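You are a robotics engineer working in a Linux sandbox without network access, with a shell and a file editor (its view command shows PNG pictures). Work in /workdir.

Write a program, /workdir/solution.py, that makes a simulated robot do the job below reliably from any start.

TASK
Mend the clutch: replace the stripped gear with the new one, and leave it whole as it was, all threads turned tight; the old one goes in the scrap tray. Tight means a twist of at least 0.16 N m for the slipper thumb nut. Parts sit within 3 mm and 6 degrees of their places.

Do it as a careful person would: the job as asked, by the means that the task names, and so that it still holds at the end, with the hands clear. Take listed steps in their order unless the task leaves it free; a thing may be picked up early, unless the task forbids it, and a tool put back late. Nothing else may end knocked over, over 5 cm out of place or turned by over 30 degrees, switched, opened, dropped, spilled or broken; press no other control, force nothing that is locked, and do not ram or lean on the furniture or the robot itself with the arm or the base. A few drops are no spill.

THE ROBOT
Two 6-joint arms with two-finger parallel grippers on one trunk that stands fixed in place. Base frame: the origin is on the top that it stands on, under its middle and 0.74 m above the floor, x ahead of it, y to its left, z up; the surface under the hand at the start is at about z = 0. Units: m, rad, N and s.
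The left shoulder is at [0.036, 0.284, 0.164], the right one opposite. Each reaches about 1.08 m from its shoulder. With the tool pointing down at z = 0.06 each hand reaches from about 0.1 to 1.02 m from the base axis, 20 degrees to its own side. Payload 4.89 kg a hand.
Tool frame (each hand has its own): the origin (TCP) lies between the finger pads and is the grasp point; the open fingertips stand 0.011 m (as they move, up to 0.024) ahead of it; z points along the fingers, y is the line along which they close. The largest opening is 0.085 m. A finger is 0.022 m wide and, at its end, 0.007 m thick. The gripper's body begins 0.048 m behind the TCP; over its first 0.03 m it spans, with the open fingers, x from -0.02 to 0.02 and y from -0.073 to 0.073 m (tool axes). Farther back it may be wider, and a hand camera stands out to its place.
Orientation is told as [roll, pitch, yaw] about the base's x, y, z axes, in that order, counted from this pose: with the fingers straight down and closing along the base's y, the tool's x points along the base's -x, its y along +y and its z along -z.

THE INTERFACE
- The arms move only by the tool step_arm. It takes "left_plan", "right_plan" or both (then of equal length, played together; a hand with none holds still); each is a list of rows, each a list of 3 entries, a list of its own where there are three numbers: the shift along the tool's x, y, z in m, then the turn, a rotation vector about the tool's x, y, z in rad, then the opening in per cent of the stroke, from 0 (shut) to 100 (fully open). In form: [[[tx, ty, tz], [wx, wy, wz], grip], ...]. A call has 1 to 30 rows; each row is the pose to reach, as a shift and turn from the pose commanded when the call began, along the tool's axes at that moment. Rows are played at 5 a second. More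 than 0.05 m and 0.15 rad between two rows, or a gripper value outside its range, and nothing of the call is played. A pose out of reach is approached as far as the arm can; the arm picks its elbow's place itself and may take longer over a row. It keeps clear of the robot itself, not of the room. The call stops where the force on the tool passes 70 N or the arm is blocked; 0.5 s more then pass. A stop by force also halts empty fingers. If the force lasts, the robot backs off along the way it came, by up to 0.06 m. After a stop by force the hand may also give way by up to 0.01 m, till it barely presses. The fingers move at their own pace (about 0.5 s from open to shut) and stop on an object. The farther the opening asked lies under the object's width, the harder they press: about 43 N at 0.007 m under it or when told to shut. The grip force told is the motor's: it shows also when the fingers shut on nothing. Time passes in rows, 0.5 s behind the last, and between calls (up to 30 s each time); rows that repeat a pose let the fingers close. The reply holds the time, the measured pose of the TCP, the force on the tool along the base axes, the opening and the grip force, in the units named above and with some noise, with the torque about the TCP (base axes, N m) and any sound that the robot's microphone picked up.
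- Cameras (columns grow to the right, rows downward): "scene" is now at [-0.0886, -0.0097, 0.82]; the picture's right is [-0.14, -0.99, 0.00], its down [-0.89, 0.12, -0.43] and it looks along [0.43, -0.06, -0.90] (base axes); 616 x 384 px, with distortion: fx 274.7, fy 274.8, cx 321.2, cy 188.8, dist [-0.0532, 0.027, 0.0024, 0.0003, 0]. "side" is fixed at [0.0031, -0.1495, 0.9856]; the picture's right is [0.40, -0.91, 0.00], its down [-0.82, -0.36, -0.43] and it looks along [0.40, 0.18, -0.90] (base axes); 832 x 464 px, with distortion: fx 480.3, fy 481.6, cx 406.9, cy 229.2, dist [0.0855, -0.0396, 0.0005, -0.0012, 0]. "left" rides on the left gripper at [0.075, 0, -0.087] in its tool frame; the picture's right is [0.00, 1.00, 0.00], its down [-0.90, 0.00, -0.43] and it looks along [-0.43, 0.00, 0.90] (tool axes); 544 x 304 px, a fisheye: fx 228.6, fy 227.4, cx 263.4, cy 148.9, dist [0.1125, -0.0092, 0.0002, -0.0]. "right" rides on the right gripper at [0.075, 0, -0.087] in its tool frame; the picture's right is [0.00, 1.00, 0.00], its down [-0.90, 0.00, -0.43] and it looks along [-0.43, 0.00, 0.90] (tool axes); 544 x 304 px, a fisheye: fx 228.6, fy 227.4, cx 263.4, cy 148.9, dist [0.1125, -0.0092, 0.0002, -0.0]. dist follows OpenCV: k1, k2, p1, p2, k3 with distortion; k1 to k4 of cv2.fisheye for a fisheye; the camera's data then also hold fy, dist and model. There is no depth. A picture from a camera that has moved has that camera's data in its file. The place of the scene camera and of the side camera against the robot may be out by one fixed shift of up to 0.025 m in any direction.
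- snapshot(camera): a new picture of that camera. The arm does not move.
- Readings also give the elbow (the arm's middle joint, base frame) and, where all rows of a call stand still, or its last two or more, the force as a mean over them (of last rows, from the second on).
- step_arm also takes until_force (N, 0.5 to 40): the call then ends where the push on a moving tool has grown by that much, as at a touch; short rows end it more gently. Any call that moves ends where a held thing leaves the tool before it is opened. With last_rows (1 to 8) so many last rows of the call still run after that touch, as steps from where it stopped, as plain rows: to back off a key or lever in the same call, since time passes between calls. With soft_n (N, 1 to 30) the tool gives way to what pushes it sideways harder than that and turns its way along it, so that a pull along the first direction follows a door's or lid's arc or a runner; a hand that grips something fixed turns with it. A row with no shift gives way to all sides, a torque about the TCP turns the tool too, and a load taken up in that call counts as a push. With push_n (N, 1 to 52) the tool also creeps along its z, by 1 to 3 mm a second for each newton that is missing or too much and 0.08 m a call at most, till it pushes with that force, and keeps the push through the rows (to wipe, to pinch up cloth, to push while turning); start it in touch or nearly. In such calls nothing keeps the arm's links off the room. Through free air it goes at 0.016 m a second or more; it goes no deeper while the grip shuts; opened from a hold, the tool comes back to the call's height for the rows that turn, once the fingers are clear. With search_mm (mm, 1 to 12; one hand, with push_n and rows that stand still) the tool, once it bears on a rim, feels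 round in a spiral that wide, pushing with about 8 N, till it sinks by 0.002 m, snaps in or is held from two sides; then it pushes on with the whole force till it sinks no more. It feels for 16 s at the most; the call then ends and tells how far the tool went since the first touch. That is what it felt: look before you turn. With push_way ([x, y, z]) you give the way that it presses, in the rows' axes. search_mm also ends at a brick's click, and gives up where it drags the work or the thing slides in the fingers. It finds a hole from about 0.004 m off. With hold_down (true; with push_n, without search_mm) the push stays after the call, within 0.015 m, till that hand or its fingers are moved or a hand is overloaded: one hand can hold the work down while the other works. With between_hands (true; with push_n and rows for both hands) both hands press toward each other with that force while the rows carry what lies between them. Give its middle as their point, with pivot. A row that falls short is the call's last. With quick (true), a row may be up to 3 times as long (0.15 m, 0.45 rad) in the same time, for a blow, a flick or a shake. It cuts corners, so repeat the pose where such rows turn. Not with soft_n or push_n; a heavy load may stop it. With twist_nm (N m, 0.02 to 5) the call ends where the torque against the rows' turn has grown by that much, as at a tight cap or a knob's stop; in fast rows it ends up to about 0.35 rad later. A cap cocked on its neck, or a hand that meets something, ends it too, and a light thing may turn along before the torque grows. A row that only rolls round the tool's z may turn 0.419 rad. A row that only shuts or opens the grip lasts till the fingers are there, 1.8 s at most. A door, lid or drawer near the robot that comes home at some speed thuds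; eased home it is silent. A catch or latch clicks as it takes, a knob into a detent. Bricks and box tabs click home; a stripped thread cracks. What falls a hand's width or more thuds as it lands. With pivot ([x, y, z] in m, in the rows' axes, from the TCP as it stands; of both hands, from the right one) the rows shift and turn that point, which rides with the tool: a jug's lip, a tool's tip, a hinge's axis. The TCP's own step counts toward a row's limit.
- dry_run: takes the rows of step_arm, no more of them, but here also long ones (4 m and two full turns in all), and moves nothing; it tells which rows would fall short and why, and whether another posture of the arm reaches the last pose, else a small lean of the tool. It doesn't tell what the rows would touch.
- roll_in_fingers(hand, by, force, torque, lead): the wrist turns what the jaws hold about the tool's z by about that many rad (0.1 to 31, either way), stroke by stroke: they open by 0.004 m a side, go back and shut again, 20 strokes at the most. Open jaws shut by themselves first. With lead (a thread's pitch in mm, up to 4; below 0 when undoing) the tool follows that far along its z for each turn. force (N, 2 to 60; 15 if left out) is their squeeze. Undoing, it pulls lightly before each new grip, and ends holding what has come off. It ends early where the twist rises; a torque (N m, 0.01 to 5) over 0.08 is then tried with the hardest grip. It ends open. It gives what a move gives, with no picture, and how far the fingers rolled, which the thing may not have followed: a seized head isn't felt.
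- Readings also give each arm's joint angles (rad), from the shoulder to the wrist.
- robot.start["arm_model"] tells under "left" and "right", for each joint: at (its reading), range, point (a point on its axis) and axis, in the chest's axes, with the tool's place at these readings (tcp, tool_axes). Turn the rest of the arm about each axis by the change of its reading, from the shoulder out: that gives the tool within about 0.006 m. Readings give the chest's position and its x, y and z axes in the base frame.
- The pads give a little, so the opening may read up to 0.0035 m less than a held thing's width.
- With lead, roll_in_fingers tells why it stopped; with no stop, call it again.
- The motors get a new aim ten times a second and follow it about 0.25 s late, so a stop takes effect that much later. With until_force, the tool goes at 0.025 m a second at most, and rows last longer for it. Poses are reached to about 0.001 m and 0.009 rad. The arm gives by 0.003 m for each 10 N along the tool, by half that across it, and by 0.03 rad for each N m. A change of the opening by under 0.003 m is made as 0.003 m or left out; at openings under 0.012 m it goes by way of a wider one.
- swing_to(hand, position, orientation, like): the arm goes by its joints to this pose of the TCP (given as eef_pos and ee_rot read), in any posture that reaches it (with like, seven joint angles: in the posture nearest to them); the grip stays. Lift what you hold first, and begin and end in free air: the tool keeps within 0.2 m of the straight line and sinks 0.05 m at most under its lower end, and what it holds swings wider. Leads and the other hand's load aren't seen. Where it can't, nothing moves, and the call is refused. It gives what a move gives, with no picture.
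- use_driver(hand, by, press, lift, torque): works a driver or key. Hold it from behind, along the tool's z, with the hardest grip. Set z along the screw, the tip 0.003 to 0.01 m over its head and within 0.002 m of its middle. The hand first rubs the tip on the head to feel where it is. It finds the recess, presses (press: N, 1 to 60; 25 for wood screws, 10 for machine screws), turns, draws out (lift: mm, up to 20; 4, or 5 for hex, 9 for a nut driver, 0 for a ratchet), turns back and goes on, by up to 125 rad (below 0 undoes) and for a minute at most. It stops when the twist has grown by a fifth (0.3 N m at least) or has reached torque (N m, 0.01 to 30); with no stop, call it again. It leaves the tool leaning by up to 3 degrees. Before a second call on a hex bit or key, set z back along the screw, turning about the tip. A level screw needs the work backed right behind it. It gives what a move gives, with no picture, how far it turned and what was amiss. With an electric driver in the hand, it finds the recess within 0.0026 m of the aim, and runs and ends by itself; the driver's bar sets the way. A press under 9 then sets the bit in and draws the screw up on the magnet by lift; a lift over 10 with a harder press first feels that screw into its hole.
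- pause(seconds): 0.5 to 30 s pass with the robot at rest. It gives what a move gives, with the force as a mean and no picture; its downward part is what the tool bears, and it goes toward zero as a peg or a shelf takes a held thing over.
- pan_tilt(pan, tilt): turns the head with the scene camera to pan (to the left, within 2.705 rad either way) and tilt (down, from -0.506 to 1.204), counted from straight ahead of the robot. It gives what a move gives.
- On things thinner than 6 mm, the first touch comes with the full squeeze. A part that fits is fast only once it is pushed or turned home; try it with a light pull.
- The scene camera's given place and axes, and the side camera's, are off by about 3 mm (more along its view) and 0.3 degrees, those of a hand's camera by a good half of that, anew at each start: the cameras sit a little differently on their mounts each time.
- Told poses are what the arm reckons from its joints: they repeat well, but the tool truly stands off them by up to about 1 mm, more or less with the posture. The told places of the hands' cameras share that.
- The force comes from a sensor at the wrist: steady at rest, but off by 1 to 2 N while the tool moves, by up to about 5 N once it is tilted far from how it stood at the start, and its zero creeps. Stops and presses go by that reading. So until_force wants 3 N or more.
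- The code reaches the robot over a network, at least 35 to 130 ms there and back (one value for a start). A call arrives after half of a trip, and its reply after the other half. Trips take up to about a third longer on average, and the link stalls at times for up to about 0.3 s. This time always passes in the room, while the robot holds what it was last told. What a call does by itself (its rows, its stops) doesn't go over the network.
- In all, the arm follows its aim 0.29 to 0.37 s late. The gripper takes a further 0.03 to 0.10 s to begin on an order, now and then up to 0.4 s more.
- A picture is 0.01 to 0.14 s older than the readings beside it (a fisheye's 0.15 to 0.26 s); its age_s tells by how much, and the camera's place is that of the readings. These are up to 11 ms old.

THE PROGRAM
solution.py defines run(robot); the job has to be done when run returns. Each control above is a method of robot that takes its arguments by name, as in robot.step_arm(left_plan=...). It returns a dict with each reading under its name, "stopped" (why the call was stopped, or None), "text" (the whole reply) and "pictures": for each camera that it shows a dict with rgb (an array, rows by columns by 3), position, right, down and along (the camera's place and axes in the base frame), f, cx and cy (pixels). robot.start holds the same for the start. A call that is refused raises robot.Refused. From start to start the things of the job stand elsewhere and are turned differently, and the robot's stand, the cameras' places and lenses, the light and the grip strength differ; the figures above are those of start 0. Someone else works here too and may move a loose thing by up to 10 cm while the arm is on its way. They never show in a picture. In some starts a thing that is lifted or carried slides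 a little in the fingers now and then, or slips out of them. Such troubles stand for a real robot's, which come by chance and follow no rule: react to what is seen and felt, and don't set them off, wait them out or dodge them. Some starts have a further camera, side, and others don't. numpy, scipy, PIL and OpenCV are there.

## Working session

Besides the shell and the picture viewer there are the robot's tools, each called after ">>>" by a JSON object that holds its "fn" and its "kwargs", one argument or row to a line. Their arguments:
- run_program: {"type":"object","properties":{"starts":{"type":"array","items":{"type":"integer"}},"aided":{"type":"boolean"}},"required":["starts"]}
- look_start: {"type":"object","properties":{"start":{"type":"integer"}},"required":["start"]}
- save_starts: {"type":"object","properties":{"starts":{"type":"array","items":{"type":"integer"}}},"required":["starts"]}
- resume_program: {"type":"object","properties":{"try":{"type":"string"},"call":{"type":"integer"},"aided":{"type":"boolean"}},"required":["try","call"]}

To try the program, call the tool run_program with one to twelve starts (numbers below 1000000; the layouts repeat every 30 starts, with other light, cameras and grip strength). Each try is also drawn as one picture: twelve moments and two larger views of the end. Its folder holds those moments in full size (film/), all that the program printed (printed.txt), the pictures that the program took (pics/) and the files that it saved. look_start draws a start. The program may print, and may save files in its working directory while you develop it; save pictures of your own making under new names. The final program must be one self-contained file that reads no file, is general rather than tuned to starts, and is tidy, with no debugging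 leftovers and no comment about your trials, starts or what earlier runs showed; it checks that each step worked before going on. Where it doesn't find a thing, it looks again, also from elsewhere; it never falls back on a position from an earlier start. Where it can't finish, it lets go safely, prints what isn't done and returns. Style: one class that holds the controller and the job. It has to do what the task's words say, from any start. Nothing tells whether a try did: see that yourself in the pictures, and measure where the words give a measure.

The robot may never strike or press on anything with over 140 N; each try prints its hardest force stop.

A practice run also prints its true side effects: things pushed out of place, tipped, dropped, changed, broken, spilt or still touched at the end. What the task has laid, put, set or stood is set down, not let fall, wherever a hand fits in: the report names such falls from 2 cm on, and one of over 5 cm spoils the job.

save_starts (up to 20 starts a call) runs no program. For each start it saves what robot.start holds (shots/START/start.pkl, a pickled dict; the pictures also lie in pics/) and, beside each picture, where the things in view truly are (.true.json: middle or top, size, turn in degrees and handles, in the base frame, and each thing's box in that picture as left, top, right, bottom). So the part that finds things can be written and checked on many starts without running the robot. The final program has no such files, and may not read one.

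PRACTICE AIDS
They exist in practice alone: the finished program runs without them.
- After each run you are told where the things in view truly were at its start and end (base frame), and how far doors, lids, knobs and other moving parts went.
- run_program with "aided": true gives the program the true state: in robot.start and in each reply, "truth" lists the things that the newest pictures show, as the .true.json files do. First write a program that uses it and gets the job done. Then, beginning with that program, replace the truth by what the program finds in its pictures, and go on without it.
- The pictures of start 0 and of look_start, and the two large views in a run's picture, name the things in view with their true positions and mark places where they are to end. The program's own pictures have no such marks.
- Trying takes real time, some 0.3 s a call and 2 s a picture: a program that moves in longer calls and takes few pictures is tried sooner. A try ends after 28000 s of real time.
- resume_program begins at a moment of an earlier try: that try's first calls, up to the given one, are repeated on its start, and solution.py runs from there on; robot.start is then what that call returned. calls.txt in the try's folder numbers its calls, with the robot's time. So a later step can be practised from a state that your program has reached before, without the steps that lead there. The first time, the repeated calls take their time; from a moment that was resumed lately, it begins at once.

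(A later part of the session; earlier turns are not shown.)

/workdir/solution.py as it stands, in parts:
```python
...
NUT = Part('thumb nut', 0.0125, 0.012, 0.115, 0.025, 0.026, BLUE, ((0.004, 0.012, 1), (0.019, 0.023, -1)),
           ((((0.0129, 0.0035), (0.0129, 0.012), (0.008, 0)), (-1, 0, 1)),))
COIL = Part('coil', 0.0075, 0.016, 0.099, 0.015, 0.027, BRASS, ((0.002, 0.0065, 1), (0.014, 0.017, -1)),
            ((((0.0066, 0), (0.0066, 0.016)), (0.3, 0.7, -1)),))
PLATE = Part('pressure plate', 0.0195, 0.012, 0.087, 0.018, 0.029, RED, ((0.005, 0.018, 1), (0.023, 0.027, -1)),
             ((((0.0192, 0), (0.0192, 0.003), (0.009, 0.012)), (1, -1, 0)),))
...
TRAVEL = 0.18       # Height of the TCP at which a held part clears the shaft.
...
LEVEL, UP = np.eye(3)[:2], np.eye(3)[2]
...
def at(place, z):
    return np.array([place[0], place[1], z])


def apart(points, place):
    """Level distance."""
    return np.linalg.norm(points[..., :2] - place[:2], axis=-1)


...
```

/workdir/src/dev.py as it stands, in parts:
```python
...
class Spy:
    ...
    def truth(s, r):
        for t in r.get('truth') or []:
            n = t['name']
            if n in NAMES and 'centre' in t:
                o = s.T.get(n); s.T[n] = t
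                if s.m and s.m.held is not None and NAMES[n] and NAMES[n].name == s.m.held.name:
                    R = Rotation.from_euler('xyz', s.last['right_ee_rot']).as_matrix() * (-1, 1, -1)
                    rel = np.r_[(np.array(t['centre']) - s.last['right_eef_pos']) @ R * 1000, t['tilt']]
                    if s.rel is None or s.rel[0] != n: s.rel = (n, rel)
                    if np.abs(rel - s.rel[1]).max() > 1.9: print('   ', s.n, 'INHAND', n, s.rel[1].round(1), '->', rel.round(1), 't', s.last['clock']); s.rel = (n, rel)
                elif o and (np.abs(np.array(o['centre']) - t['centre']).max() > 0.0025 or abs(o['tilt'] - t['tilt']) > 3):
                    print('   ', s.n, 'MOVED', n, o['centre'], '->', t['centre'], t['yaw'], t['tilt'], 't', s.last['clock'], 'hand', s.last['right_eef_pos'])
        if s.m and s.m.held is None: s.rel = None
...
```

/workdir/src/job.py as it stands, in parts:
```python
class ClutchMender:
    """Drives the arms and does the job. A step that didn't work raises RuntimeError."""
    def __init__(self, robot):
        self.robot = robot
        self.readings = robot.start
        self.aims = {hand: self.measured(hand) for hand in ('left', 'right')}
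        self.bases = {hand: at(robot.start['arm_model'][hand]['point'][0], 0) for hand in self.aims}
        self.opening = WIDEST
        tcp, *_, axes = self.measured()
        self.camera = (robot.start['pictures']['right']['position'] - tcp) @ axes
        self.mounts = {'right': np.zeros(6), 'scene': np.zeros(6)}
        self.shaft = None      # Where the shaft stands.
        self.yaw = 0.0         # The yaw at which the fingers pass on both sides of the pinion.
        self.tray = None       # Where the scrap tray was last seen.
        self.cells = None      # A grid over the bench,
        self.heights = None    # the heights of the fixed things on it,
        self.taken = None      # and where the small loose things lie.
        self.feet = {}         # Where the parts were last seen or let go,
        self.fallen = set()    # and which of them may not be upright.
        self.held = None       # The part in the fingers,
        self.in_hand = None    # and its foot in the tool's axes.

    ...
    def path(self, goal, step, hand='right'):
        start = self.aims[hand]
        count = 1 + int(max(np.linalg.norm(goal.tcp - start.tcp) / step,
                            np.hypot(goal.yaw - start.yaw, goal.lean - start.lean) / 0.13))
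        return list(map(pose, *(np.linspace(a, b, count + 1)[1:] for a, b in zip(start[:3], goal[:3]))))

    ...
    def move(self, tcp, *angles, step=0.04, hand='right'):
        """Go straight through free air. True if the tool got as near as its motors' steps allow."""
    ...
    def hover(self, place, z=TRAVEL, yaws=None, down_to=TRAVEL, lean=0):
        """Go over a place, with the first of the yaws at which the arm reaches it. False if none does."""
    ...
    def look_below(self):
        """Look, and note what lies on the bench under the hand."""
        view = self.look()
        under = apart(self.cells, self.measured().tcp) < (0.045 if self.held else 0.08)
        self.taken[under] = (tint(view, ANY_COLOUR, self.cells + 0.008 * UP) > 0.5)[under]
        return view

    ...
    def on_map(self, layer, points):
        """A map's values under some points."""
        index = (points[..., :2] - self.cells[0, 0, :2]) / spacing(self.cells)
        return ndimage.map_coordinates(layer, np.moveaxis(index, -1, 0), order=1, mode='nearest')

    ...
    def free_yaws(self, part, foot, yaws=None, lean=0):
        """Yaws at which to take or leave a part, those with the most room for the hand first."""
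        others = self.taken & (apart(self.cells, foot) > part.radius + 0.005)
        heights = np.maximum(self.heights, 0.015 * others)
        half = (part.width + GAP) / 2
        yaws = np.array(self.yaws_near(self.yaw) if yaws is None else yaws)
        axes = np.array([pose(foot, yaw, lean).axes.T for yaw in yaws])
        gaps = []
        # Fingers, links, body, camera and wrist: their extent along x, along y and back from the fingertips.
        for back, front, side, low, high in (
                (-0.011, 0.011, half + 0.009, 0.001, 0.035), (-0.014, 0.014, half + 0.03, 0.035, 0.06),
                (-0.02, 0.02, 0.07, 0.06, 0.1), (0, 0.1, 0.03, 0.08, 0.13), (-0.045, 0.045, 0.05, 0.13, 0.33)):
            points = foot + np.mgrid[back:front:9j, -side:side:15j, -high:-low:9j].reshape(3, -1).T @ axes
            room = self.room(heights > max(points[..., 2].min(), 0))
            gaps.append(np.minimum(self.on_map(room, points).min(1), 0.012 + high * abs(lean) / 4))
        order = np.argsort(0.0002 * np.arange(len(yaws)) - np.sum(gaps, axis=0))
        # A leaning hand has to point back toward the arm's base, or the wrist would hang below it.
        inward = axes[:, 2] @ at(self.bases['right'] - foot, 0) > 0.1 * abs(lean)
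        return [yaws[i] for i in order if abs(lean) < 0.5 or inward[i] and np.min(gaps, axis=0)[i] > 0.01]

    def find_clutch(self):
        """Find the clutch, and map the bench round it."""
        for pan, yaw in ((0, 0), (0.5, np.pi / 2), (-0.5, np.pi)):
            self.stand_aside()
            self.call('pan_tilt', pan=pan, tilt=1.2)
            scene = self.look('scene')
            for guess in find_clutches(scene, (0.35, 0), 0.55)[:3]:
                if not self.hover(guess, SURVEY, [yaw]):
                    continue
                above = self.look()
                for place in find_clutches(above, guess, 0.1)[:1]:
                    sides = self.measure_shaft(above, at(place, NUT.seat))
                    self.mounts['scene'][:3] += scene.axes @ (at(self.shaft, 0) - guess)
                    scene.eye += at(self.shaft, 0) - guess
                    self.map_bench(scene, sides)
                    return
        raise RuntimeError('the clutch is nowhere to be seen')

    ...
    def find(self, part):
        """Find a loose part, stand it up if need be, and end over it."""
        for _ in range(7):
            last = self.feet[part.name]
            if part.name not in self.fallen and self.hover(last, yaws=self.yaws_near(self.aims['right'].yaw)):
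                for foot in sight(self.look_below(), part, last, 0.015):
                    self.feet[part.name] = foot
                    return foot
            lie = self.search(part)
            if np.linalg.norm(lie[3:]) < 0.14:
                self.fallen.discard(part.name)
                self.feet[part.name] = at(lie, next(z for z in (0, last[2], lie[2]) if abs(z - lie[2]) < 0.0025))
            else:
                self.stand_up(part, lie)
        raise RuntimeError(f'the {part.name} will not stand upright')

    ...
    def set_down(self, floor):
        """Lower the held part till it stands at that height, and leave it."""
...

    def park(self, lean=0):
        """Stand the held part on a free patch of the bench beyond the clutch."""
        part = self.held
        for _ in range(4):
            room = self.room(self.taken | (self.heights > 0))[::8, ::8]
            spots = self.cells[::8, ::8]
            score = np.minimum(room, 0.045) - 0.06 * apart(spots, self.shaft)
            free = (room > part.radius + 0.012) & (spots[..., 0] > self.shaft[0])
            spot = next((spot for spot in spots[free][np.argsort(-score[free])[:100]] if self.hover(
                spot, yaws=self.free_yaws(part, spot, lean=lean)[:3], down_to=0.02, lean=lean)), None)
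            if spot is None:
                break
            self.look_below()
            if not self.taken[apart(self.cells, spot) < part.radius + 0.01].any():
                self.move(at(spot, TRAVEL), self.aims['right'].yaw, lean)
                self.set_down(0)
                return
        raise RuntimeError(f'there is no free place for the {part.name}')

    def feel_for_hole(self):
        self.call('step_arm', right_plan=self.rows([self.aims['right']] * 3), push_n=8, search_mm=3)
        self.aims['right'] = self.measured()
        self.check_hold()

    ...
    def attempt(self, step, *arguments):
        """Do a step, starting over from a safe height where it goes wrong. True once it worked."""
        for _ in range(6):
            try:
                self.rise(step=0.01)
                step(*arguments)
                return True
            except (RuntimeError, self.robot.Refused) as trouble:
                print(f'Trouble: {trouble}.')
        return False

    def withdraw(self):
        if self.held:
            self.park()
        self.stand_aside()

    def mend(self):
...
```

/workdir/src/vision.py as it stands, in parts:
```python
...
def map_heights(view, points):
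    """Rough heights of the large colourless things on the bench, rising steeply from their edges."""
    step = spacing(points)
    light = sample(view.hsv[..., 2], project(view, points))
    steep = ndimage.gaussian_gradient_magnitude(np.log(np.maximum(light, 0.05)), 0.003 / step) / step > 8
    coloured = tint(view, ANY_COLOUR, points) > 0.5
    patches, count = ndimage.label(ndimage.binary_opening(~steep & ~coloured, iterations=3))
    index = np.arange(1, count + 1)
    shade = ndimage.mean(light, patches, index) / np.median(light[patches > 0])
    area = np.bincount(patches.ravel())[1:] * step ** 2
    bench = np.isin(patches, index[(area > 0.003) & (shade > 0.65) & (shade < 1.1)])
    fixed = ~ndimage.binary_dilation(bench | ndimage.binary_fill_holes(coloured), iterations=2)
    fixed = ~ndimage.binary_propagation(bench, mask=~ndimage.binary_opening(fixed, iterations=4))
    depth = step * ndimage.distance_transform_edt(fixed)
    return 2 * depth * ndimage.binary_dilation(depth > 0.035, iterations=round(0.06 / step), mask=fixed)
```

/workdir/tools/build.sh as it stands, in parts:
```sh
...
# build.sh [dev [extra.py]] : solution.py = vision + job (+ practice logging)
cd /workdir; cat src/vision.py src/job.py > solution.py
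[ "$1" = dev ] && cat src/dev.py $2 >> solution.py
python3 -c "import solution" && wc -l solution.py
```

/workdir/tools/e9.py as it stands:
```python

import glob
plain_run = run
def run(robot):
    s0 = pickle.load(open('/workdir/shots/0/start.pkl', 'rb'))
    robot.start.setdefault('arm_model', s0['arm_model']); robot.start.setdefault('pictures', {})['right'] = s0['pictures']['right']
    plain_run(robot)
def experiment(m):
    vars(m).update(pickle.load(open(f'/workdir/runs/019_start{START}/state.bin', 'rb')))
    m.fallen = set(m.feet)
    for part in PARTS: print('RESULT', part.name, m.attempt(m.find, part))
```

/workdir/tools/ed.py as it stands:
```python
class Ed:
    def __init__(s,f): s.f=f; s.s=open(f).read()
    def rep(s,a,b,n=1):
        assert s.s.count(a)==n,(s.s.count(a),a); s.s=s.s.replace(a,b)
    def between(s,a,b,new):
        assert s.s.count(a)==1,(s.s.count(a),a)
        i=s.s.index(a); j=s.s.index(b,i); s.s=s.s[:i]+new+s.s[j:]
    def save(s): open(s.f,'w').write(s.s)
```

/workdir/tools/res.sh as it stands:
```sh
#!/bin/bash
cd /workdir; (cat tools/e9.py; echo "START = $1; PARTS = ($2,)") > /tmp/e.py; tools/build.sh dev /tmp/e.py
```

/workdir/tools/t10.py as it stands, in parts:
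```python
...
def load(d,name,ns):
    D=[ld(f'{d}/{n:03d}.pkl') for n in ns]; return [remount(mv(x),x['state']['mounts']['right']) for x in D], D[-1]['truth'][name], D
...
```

```bash
cd /workdir && python3 - <<'EOF'
import sys; sys.path.insert(0,'tools')
from ed import Ed
e=Ed('src/job.py')
e.between("        gaps = []\n","    def find_clutch(",'''        tip = foot + 0.011 * abs(np.sin(lean)) * UP
        gaps = []
        # Fingers, links, body, camera, neck and wrist: extents along x, along y and back from the tip.
        for back, front, side, low, high in (
                (-0.011, 0.011, half + 0.009, 0.001, 0.035), (-0.014, 0.014, half + 0.03, 0.035, 0.06),
                (-0.02, 0.02, 0.07, 0.06, 0.12), (0, 0.1, 0.03, 0.08, 0.13),
                (-0.04, 0.04, 0.045, 0.12, 0.2), (-0.05, 0.05, 0.07, 0.2, 0.33)):
            points = tip + np.mgrid[back:front:9j, -side:side:15j, -high:-low:9j].reshape(3, -1).T @ axes
            room = self.room(heights > max(points[..., 2].min(), 0))
            gaps.append(np.minimum(self.on_map(room, points).min(1), 0.012))
        order = np.argsort(0.0002 * np.arange(len(yaws)) - np.sum(gaps, axis=0))
        # A leaning hand has to point back toward the arm's base, or the forearm would hang below it.
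        fits = (axes[:, 2] @ at(self.bases['right'] - foot, 0) > 0.1) & (np.min(gaps, axis=0) > 0.01)
        return [yaws[i] for i in order if abs(lean) < 0.5 or fits[i]]

''')
e.between("    def park(","    def feel_for_hole(",'''    def over_free_patch(self, lean):
        """Go over a patch beyond the clutch with room for the held part and the hand, or tell None."""
        spots = self.cells[::8, ::8]
        room = self.room(self.taken | (self.heights > 0))[::8, ::8]
        score = np.minimum(room, 0.045) - 0.06 * apart(spots, self.shaft)
        free = (room > self.held.radius + 0.012) & (spots[..., 0] > self.shaft[0])
        for spot in spots[free][np.argsort(-score[free])[:100]]:
            if self.hover(spot, yaws=self.free_yaws(self.held, spot, lean=lean)[:3], down_to=0.02, lean=lean):
                return spot
        return None

    def park(self, lean=0):
        """Stand the held part on the bench, with the hand leaned as nearly that far as there is room."""
        for share in (1, 1, 0.8, 0.6, 0):
            spot = self.over_free_patch(share * lean)
            if spot is not None:
                self.look_below()
                if not self.taken[apart(self.cells, spot) < self.held.radius + 0.01].any():
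                    self.move(at(spot, TRAVEL), self.aims['right'].yaw, share * lean)
                    self.set_down(0)
                    return
        raise RuntimeError(f'there is no free place for the {self.held.name}')

''')
e.rep("""        for _ in range(7):
            last = self""","""        if self.held:
            self.park()
        for _ in range(7):
            last = self""")
e.save()
EOF
tools/res.sh 126 "COIL"; cat > /tmp/t.py <<'EOF'
import sys,time,glob; sys.path.insert(0,'.')
from solution import *
for d in sorted(glob.glob('runs/019*')):
    m=ClutchMender.__new__(ClutchMender); vars(m).update(pickle.load(open(d+'/state.bin','rb'))); m.bases={'right':np.array([.06,-.42,0])}; out=[]
    for part,lean in ((COIL,1.13),(PLATE._replace(width=.039),1.13),(NUT,-.7),(NUT,0)):
        m.held=part; got=[]
        m.hover=lambda spot,yaws,**k: bool(got.append(yaws) or yaws)
        t=time.time(); s=m.over_free_patch(lean); out.append(f'{None if s is None else (s[:2]-m.shaft).round(2)} {np.round(got[-1][:1],1)} n{len(got)} {time.time()-t:.0f}s')
    print(d[-3:],m.shaft.round(2),*out,sep=' | ')
EOF
python3 /tmp/t.py
```

```text
946 solution.py
120 | [0.24 0.  ] | [0.14 0.  ] [1.9] n13 1s | [0.14 0.  ] [1.9] n13 1s | [0.02 0.21] [-0.7] n71 6s | [ 0.1  -0.06] [1.9] n1 0s
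121 | [0.24 0.05] | [0.13 0.02] [1.9] n9 1s | [0.13 0.03] [1.9] n11 1s | [ 0.14 -0.06] [-1.3] n26 2s | [ 0.1  -0.05] [2.2] n1 0s
122 | [0.24 0.  ] | [0.1  0.05] [1.5] n1 0s | [0.1  0.05] [1.5] n1 0s | [ 0.03 -0.27] [3.1] n35 3s | [0.1  0.05] [2.8] n1 0s
123 | [ 0.24 -0.  ] | [0.11 0.03] [1.5] n5 0s | [0.11 0.03] [1.5] n4 0s | [0.13 0.05] [-1.3] n19 2s | [ 0.1  -0.05] [2.2] n1 0s
124 | [ 0.19 -0.05] | [0.1  0.05] [1.5] n1 0s | [0.1  0.05] [1.5] n1 0s | [ 0.05 -0.29] [3.1] n58 5s | [0.1  0.05] [2.8] n1 0s
125 | [0.24 0.05] | [0.11 0.05] [1.9] n5 0s | [0.11 0.05] [1.9] n6 0s | [0.02 0.24] [3.1] n48 4s | [ 0.1  -0.05] [2.2] n1 0s
126 | [0.24 0.  ] | [0.1  0.06] [1.6] n1 0s | [0.1  0.06] [1.6] n1 0s | [0.1  0.08] [-1.3] n5 0s | [ 0.1  -0.06] [1.9] n1 0s
127 | [0.24 0.  ] | [0.1  0.06] [1.5] n3 0s | [0.1  0.06] [1.5] n3 0s | [0.14 0.  ] [-1.3] n23 2s | [ 0.1  -0.05] [2.2] n1 0s
128 | [ 0.24 -0.05] | [ 0.03 -0.32] [-0.7] n45 4s | [ 0.03 -0.32] [-0.7] n45 4s | [ 0.05 -0.29] [2.8] n23 2s | [0.1  0.05] [2.5] n1 0s
129 | [0.19 0.05] | [0.13 0.02] [1.9] n14 1s | [0.13 0.03] [1.9] n16 1s | [ 0.14 -0.06] [-1.3] n31 2s | [ 0.1  -0.03] [2.5] n1 0s
130 | [0.19 0.1 ] | [0.05 0.13] [1.6] n20 2s | [0.08 0.11] [1.6] n24 2s | [0.1  0.08] [-1.3] n12 1s | [ 0.1  -0.03] [2.5] n1 0s
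139 | [ 0.14 -0.05] | [0.1  0.03] [1.6] n2 0s | [0.1  0.03] [1.6] n2 0s | [ 0.14 -0.05] [-1.3] n33 3s | [0.1  0.02] [2.5] n1 0s
```

```bash
cd /workdir && python3 - <<'EOF'
import sys; sys.path.insert(0,'tools')
from ed import Ed
e=Ed('src/job.py')
e.rep("""        others = self.taken & (apart(self.cells, foot) > part.radius + 0.005)
        heights = np.maximum(self.heights, 0.015 * others)
""","""        distance = apart(self.cells, foot)
        strange = (apart(self.cells, self.shaft) > 0.28) & (distance > 0.12)  # Things there may be tall.
        heights = np.maximum(self.heights, self.taken * np.select([strange, distance > part.radius + 0.005], [0.1, 0.015]))
""")
e.save()
e=Ed('src/dev.py')
e.rep("if np.abs(rel - s.rel[1]).max() > 1.9:","if np.abs(rel - s.rel[1]).max() > 2.3 and abs(s.last['right_ee_rot'][1]) < .1:")
e.rep("""(rel - s.rel[1]).max() > 2.3""","""(rel - s.rel[1]).max() > 2.3""")
e.save()
EOF
tools/res.sh 128 "NUT, PLATE"
```

```text
947 solution.py
```

>>> {"fn": "resume_program", "kwargs": {
  "try": "019_start128",
  "call": 116,
  "aided": true
}}

```text
start 128: the program ran to its end; ended at 763 s after 366 calls; force stops 0; side effects: sl spring is still touched; sl worn was dropped, not set down; picture: runs/021_start128/film.png
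truly, at the start (base frame, m): new gear middle [0.261, 0.135, 0.02], turned -119.0 degrees; pressure plate middle [0.24, -0.05, 0.093], turned -90.0 degrees; slipper coil middle [0.24, -0.05, 0.107], turned -90.0 degrees; slipper thumb nut middle [0.24, -0.05, 0.121], turned -90.0 degrees; stripped gear middle [0.24, -0.05, 0.083], turned -90.0 degrees; scrap tray top [0.332, -0.22, 0.004], turned -90.0 degrees; leaflet middle [0.512, -0.052, 0.133], turned -91.0 degrees; buggy wheel middle [0.6, -0.37, 0.013], turned 90.0 degrees; buggy wheel middle [0.53, -0.48, 0.013], turned 165.0 degrees; scrap tray middle [0.332, -0.22, 0.012], turned -90.0 degrees; rod end middle [0.323, 0.255, 0.027], turned -90.0 degrees; gear board middle [0.3, 0.113, 0.011], turned -119.0 degrees; short green coil middle [0.323, 0.309, 0.042], turned -90.0 degrees; buggy wheel middle [0.615, -0.45, 0.013], turned 115.0 degrees
truly, at the end (base frame, m): 
Trouble: the thumb nut is out of reach. Trouble: the thumb nut is out of reach. Trouble: the thumb nut is out of reach. Trouble: the thumb nut is out of reach. Trouble: the thumb nut is out of reach. Trouble: the thumb nut is out of reach. Trouble: the fingers met something beside the pressure plate. Trouble: the fingers met something beside the pressure plate. Trouble: the fingers met something beside the pressure plate. Trouble: the fingers met something beside the pressure plate. Trouble: the
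```

```bash
cd /workdir && grep -vE "set_down|stand_up|sight" runs/021*/log.txt | cut -c1-200 | head -50
```

```text
17 find_lie [view view view] thumb nut [0.3634 0.003  0.    ] -> [0.3634 0.0032 0.0142 3.1416 0.    ] 
23 lower 0.0450 6 0.0050 -> False | tcp [0.3643, 0.0034, 0.0454] F [-0.5, 0.3, 0.3] w 0.04
26 lower 0.0250 -> False | tcp [0.3633, 0.0037, 0.0247] F [-0.2, -0.2, 0.6] w 0.04
27 seize thumb nut [0.3634 0.0032 0.    ] -> None | tcp [0.3634, 0.0038, 0.0247] F [-0.5, -0.1, 3.0] w 0.0259 in_hand [ 0.0006 -0.      0.0247] []
34 lower 0.0369 5 0.0050 -> False | tcp [0.2725, -0.369, 0.0374] F [-1.2, 1.2, -0.3] w 0.0259 rot [0.005, 1.133, -0.651] j [-0.559, 0.311, 0.0, 2.299, 1.48, 1.48, 0.04]
35 lower 0.0159 3 -> True | tcp [0.2727, -0.3697, 0.0212] F [-0.3, 1.2, 0.2] w 0.0259 rot [0.005, 1.131, -0.651] j [-0.559, 0.356, 0.0, 2.307, 1.532, 1.482, 0.04]
38 park 1.1300 -> None  in_hand [-0.0127 -0.      0.0245] []
51 find_lie [view view] thumb nut [ 0.2534 -0.3555  0.    ] -> [ 0.2541 -0.3552  0.013   3.1416  0.    ] 
Trouble: the thumb nut is out of reach.
81 find_lie [view view] thumb nut [ 0.2534 -0.3555  0.    ] -> [ 0.2538 -0.3551  0.0127  3.1416  0.    ] 
Trouble: the thumb nut is out of reach.
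111 find_lie [view view] thumb nut [ 0.2544 -0.3555  0.    ] -> [ 0.2539 -0.3551  0.0131  3.1416  0.    ] 
Trouble: the thumb nut is out of reach.
141 find_lie [view view] thumb nut [ 0.2534 -0.3555  0.    ] -> [ 0.2539 -0.3552  0.0124  3.1416  0.    ] 
Trouble: the thumb nut is out of reach.
171 find_lie [view view] thumb nut [ 0.2544 -0.3555  0.    ] -> [ 0.2538 -0.3551  0.0129  3.1416  0.    ] 
Trouble: the thumb nut is out of reach.
201 find_lie [view view] thumb nut [ 0.2544 -0.3555  0.    ] -> [ 0.2539 -0.3552  0.0133  3.1416  0.    ] 
Trouble: the thumb nut is out of reach.
RESULT thumb nut False
234 find_lie [view view view] pressure plate [ 0.3794 -0.0404  0.    ] -> [ 0.3774 -0.0416  0.0129  3.1416  0.    ] 
239 lower 0.0484 6 0.0050 -> False | tcp [0.3773, -0.0421, 0.049] F [0.1, 0.0, 0.3] w 0.054
243 lower 0.0284 -> True | tcp [0.3777, -0.0415, 0.0367] F [-0.4, 0.0, 1.0] w 0.054
Trouble: the fingers met something beside the pressure plate.
260 find_lie [view view view] pressure plate [ 0.3794 -0.0404  0.    ] -> [ 0.3774 -0.0417  0.0136  3.1416  0.    ] 
265 lower 0.0491 6 0.0050 -> False | tcp [0.3771, -0.0412, 0.0493] F [0.3, 0.2, 0.5] w 0.054
267 lower 0.0291 -> True | tcp [0.3775, -0.0416, 0.0367] F [0.1, -0.3, 1.1] w 0.054
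Trouble: the fingers met something beside the pressure plate.
284 find_lie [view view view] pressure plate [ 0.3794 -0.0404  0.    ] -> [ 0.3775 -0.0415  0.0132  3.1416  0.    ] 
289 lower 0.0487 6 0.0050 -> False | tcp [0.3774, -0.0412, 0.0488] F [-0.2, 0.2, 0.6] w 0.054
291 lower 0.0287 -> True | tcp [0.3776, -0.0412, 0.0368] F [0.0, -0.1, 1.3] w 0.054
Trouble: the fingers met something beside the pressure plate.
308 find_lie [view view view] pressure plate [ 0.3794 -0.0404  0.    ] -> [ 0.3777 -0.0416  0.013   3.1416  0.    ] 
313 lower 0.0485 6 0.0050 -> False | tcp [0.3777, -0.0421, 0.0486] F [-0.1, -0.3, 0.5] w 0.054
315 lower 0.0285 -> True | tcp [0.3779, -0.0426, 0.0366] F [0.6, 0.0, 1.7] w 0.054
Trouble: the fingers met something beside the pressure plate.
332 find_lie [view view view] pressure plate [ 0.3794 -0.0404  0.    ] -> [ 0.3774 -0.0416  0.0131  3.1416  0.    ] 
337 lower 0.0486 6 0.0050 -> False | tcp [0.3757, -0.042, 0.0482] F [-0.4, -0.5, 0.5] w 0.054
341 lower 0.0286 -> True | tcp [0.378, -0.0425, 0.0364] F [0.1, -0.1, 1.6] w 0.054
Trouble: the fingers met something beside the pressure plate.
358 find_lie [view view view] pressure plate [ 0.3794 -0.0404  0.    ] -> [ 0.3774 -0.0417  0.0135  3.1416  0.    ] 
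363 lower 0.0490 6 0.0050 -> False | tcp [0.3775, -0.0424, 0.049] F [-0.3, -1.0, 0.2] w 0.054
366 lower 0.0290 -> True | tcp [0.3776, -0.041, 0.0369] F [-0.2, -0.1, 1.2] w 0.054
Trouble: the fingers met something beside the pressure plate.
RESULT pressure plate False
END new gear [0.253, 0.067, 0.004] -126.0 0
END pressure plate [0.377, -0.042, 0.006] 39.0 180
END slipper coil [0.39, -0.074, 0.008] -98.0 180
END slipper thumb nut [0.259, -0.359, 0.014] -75.0 115
END stripped gear [0.328, -0.207, 0.008] -134.0 0
```

```bash
cd /workdir && python3 - <<'EOF'
import sys; sys.path.insert(0,'tools')
from ed import Ed
e=Ed('src/job.py')
if 'setbacks' not in e.s:
    e.rep("""        self.held = None       # The part""","""        self.setbacks = []     # The poses at which something went wrong.
        self.held = None       # The part""")
    e.rep("""        order = np.argsort(0.0002 * np.arange(len(yaws)) - np.sum(gaps, axis=0))
""","""        tried = sum(np.cos(yaws - p.yaw) ** 8 for p in self.setbacks if np.linalg.norm(p.tcp - foot) < 0.09)
        order = np.argsort(0.0002 * np.arange(len(yaws)) + 0.015 * tried - np.sum(gaps, axis=0))
""")
    e.rep("""                print(f'Trouble: {trouble}.')
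""","""                print(f'Trouble: {trouble}.')
                self.setbacks.append(self.aims['right'])
""")
    e.rep("""        score = np.minimum(room, 0.045) - 0.06 * apart(spots, self.shaft)
        free = (room > self.held.radius + 0.012) & (spots[..., 0] > self.shaft[0])
        for spot in spots[free][np.argsort(-score[free])[:100]]:""",
"""        score = np.minimum(room, 0.045) - 0.06 * apart(spots, self.shaft) + 0.015 * (spots[..., 0] > self.shaft[0])
        free = (room > self.held.radius + 0.012) & (apart(spots, self.bases['right']) > 0.3)
        for spot in spots[free][np.argsort(-score[free])[:200]]:""")
    e.rep("Go over a patch beyond the clutch with room","Go over a patch of the bench with room")
    e.save()
e=Ed('src/vision.py')
if 'return 2 * depth' in e.s: e.rep("return 2 * depth","return 1.6 * depth"); e.save()
EOF
tools/res.sh 128 "NUT, PLATE"; sed -i "s/out=\[\]$/out=[]; m.setbacks=[]/; s/,(PLATE._replace(width=.039),1.13)//; s/,(NUT,0))/)/" /tmp/t.py; python3 /tmp/t.py
```

```text
950 solution.py
120 | [0.24 0.  ] | [ 0.11 -0.3 ] [1.5] n95 8s | [ 0.1  -0.29] [2.8] n85 7s
121 | [0.24 0.05] | [ 0.13 -0.05] [1.6] n14 1s | [ 0.14 -0.06] [-1.3] n26 2s
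122 | [0.24 0.  ] | [-0.1   0.05] [2.2] n88 7s | [ 0.1  -0.29] [2.8] n38 3s
123 | [ 0.24 -0.  ] | [ 0.13 -0.06] [1.5] n22 2s | [0.13 0.05] [-1.3] n18 1s
124 | [ 0.19 -0.05] | [-0.1   0.14] [2.2] n166 13s | [-0.08  0.13] [-1.] n139 11s
125 | [0.24 0.05] | [ 0.11 -0.08] [1.6] n83 7s | [0.02 0.24] [3.1] n48 4s
126 | [0.24 0.  ] | [0.08 0.11] [2.5] n18 1s | [0.1  0.08] [-1.3] n5 0s
127 | [0.24 0.  ] | [ 0.13 -0.08] [1.5] n106 9s | [0.14 0.  ] [-1.3] n23 2s
128 | [ 0.24 -0.05] | [-0.08  0.1 ] [1.9] n78 6s | [ 0.11 -0.29] [2.5] n25 2s
129 | [0.19 0.05] | [ 0.13 -0.05] [1.6] n19 2s | [ 0.14 -0.06] [-1.3] n32 3s
130 | [0.19 0.1 ] | [ 0.11 -0.3 ] [1.6] n140 11s | [0.1  0.08] [-1.3] n12 1s
139 | [ 0.14 -0.05] | [0.11 0.  ] [1.2] n5 0s | [ 0.14 -0.05] [-1.3] n34 3s
```

>>> {"fn": "resume_program", "kwargs": {
  "try": "019_start128",
  "call": 116,
  "aided": true
}}

```text
start 128: the program ran to its end; ended at 1590 s after 702 calls; force stops 0; side effects: sl spring is still touched; sl worn was dropped, not set down; picture: runs/022_start128/film.png
truly, at the start (base frame, m): new gear middle [0.261, 0.135, 0.02], turned -119.0 degrees; pressure plate middle [0.24, -0.05, 0.093], turned -90.0 degrees; slipper coil middle [0.24, -0.05, 0.107], turned -90.0 degrees; slipper thumb nut middle [0.24, -0.05, 0.121], turned -90.0 degrees; stripped gear middle [0.24, -0.05, 0.083], turned -90.0 degrees; scrap tray top [0.332, -0.22, 0.004], turned -90.0 degrees; leaflet middle [0.512, -0.052, 0.133], turned -91.0 degrees; buggy wheel middle [0.6, -0.37, 0.013], turned 90.0 degrees; buggy wheel middle [0.53, -0.48, 0.013], turned 165.0 degrees; scrap tray middle [0.332, -0.22, 0.012], turned -90.0 degrees; rod end middle [0.323, 0.255, 0.027], turned -90.0 degrees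; gear board middle [0.3, 0.113, 0.011], turned -119.0 degrees; short green coil middle [0.323, 0.309, 0.042], turned -90.0 degrees; buggy wheel middle [0.615, -0.45, 0.013], turned 115.0 degrees
truly, at the end (base frame, m): new gear middle [0.253, 0.067, 0.004], turned -126.0 degrees; pressure plate middle [0.377, -0.042, 0.006], turned 39.0 degrees; slipper coil middle [0.39, -0.075, 0.008], turned -97.0 degrees; slipper thumb nut middle [0.14, 0.073, 0.006], turned 12.0 degrees; stripped gear middle [0.328, -0.207, 0.008], turned -134.0 degrees; scrap tray top [0.332, -0.22, 0.004], turned -90.0 degrees; leaflet middle [0.512, -0.052, 0.133], turned -91.0 degrees; gear board middle [0.3, 0.114, 0.011], turned -119.0 degrees; scrap tray middle [0.332, -0.22, 0.012], turned -90.0 degrees; clutch board middle [0.205, -0.255, 0.011], turned -90.0 degrees; rod end middle [0.323, 0.255, 0.027], turned -90.0 degrees; spring cup middle [0.251, 0.255, 0.019], turned -90.0 degrees; peg board middle [0.285, 0.282, 0.01], turned -90.0 degrees; short green coil middle [0.323, 0.309, 0.042], turned -90.0 degrees; preload collar middle [0.251, 0.309, 0.013], turned -90.0 degrees; buggy wheel middle [0.6, -0.37, 0.013], turned 90.0 degrees
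Trouble: the thumb nut will not stand upright. Trouble: the thumb nut slipped out of the fingers. Trouble: the thumb nut slipped out of the fingers. Trouble: the fingers met something beside the pressure plate. Trouble: the fingers met something beside the pressure plate. Trouble: the fingers met something beside the pressure plate. Trouble: the fingers met something beside the pressure plate. Trouble: the fingers met something beside the pressure plate. Trouble: the fingers met something beside
```

```bash
cd /workdir && d=$(ls -d runs/* | tail -1); echo $d; grep -vE "set_down|stand_up|sight|lower .* -> False" $d/log.txt | sed 's/ j \[.*//' | cut -c1-170 | head -44
```

```text
runs/022_start128
17 find_lie [view view view] thumb nut [0.3634 0.003  0.    ] -> [0.3635 0.0033 0.0135 3.1416 0.    ] 
27 seize thumb nut [0.3635 0.0033 0.    ] -> None | tcp [0.3634, 0.0037, 0.0254] F [0.0, -0.3, 0.4] w 0.0259 in_hand [ 0.0004 -0.      0.0254] []
35 lower 0.0166 3 -> True | tcp [0.1611, 0.0462, 0.0224] F [-0.1, -0.9, 0.9] w 0.0259 rot [0.005, 1.131, 1.862]
    36 MOVED slipper thumb nut [0.165, 0.03, 0.014] -> [0.168, 0.021, 0.006] 88.0 180 t 424.9 hand [0.1611, 0.0462, 0.0224]
38 park 1.1300 -> None  in_hand [-0.0128 -0.0001  0.0259] []
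54 find_lie [view view view] thumb nut [0.1682 0.022  0.    ] -> [0.168  0.0214 0.0137 3.1416 0.    ] 
64 seize thumb nut [0.168  0.0214 0.    ] -> None | tcp [0.1681, 0.021, 0.0252] F [-0.1, 0.1, 0.7] w 0.0259 in_hand [0.0001 0.     0.0252] []
72 lower 0.0166 3 -> True | tcp [0.1598, 0.0468, 0.0227] F [-0.2, -1.5, -0.4] w 0.0248 rot [0.002, 1.124, 1.86]
    73 MOVED slipper thumb nut [0.164, 0.031, 0.015] -> [0.167, 0.014, 0.006] -176.0 180 t 492.4 hand [0.1598, 0.0468, 0.0227]
75 park 1.1300 -> None  in_hand [-0.0131  0.0004  0.0255] []
91 find_lie [view view view] thumb nut [0.1663 0.0141 0.    ] -> [0.1668 0.0139 0.0135 3.1416 0.    ] 
101 seize thumb nut [0.1668 0.0139 0.    ] -> None | tcp [0.1666, 0.0143, 0.0255] F [0.0, -0.3, 1.0] w 0.0252 in_hand [-0.0002 -0.      0.0255] []
109 lower 0.0172 3 -> True | tcp [0.1601, 0.0458, 0.0233] F [-0.5, -0.9, 0.7] w 0.0248 rot [0.005, 1.129, 1.864]
    110 MOVED slipper thumb nut [0.165, 0.029, 0.014] -> [0.169, 0.009, 0.006] -68.0 180 t 560.8 hand [0.1601, 0.0458, 0.0232]
112 park 1.1300 -> None  in_hand [-0.0134 -0.0004  0.026 ] []
128 find_lie [view view view] thumb nut [0.1684 0.0099 0.    ] -> [0.1689 0.0097 0.0137 3.1416 0.    ] 
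135 seize thumb nut [0.1689 0.0097 0.    ] -> None | tcp [0.1688, 0.0092, 0.025] F [-0.1, -0.1, 0.3] w 0.0248 in_hand [-0.0002  0.      0.025 ] []
143 lower 0.0169 3 -> True | tcp [0.1599, 0.0451, 0.0229] F [0.2, -1.7, 0.9] w 0.0248 rot [-0.008, 1.134, 1.85]
    144 MOVED slipper thumb nut [0.164, 0.029, 0.014] -> [0.168, 0.015, 0.006] 30.0 180 t 627.3 hand [0.1599, 0.0451, 0.0228]
146 park 1.1300 -> None  in_hand [-0.0133  0.0005  0.0253] []
162 find_lie [view view view] thumb nut [0.1674 0.0154 0.    ] -> [0.1682 0.0154 0.0136 3.1416 0.    ] 
171 seize thumb nut [0.1682 0.0154 0.    ] -> None | tcp [0.1682, 0.0158, 0.0253] F [-0.3, -0.4, 0.3] w 0.0252 in_hand [ 0.     -0.      0.0253] []
179 lower 0.0170 3 -> True | tcp [0.1607, 0.0464, 0.0229] F [-0.9, -1.5, 0.7] w 0.0248 rot [-0.004, 1.133, 1.853]
    180 MOVED slipper thumb nut [0.165, 0.03, 0.014] -> [0.17, 0.015, 0.006] 143.0 180 t 694.5 hand [0.1607, 0.0464, 0.0229]
182 park 1.1300 -> None  in_hand [-0.0133 -0.0004  0.0257] []
198 find_lie [view view view] thumb nut [0.1701 0.0156 0.    ] -> [0.1705 0.015  0.0138 3.1416 0.    ] 
206 seize thumb nut [0.1705 0.015  0.    ] -> None | tcp [0.1703, 0.0154, 0.0252] F [0.2, -0.2, 0.3] w 0.0248 in_hand [-0.0002 -0.      0.0252] []
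214 lower 0.0170 3 -> True | tcp [0.1601, 0.0465, 0.023] F [-0.5, -1.6, 1.7] w 0.0248 rot [0.003, 1.133, 1.864]
    215 MOVED slipper thumb nut [0.165, 0.03, 0.014] -> [0.17, 0.016, 0.006] -107.0 180 t 761.8 hand [0.1601, 0.0466, 0.023]
217 park 1.1300 -> None  in_hand [-0.0134 -0.0004  0.0254] []
233 find_lie [view view view] thumb nut [0.1704 0.017  0.    ] -> [0.1703 0.0162 0.0145 3.1416 0.    ] 
241 seize thumb nut [0.1703 0.0162 0.    ] -> None | tcp [0.1704, 0.0166, 0.0247] F [-0.2, -0.3, 0.7] w 0.0248 in_hand [ 0.0001 -0.      0.0247] []
249 lower 0.0162 3 -> True | tcp [0.1602, 0.046, 0.0221] F [-0.3, -1.1, 1.2] w 0.0248 rot [0.0, 1.131, 1.855]
    250 MOVED slipper thumb nut [0.164, 0.032, 0.014] -> [0.165, 0.018, 0.006] -27.0 180 t 828.7 hand [0.1602, 0.046, 0.022]
252 park 1.1300 -> None  in_hand [-0.0131 -0.0004  0.0242] []
Trouble: the thumb nut will not stand upright.
268 find_lie [view view view] thumb nut [0.1652 0.0185 0.    ] -> [0.1648 0.0183 0.0137 3.1416 0.    ] 
278 seize thumb nut [0.1648 0.0183 0.    ] -> None | tcp [0.1648, 0.019, 0.0248] F [-0.3, -0.1, 0.7] w 0.0256 in_hand [-0.0001 -0.      0.0248] []
286 lower 0.0167 3 -> True | tcp [0.1597, 0.0462, 0.023] F [-0.6, -1.3, 0.8] w 0.0248 rot [0.0, 1.127, 1.861]
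    287 MOVED slipper thumb nut [0.164, 0.03, 0.014] -> [0.167, 0.019, 0.006] 70.0 180 t 895.1 hand [0.1597, 0.0462, 0.023]
289 park 1.1300 -> None  in_hand [-0.0132 -0.0007  0.0251] []
305 find_lie [view view view] thumb nut [0.1662 0.0191 0.    ] -> [0.1666 0.0189 0.0137 3.1416 0.    ] 
314 seize thumb nut [0.1666 0.0189 0.    ] -> None | tcp [0.1672, 0.0195, 0.0247] F [0.6, -0.1, 0.5] w 0.0248 in_hand [ 0.0006 -0.      0.0247] []
    317 step_arm heard: thud | stopped in row 11 (right hand): the held thing left the tool; the commanded pose is now the measured one t 945.1
```

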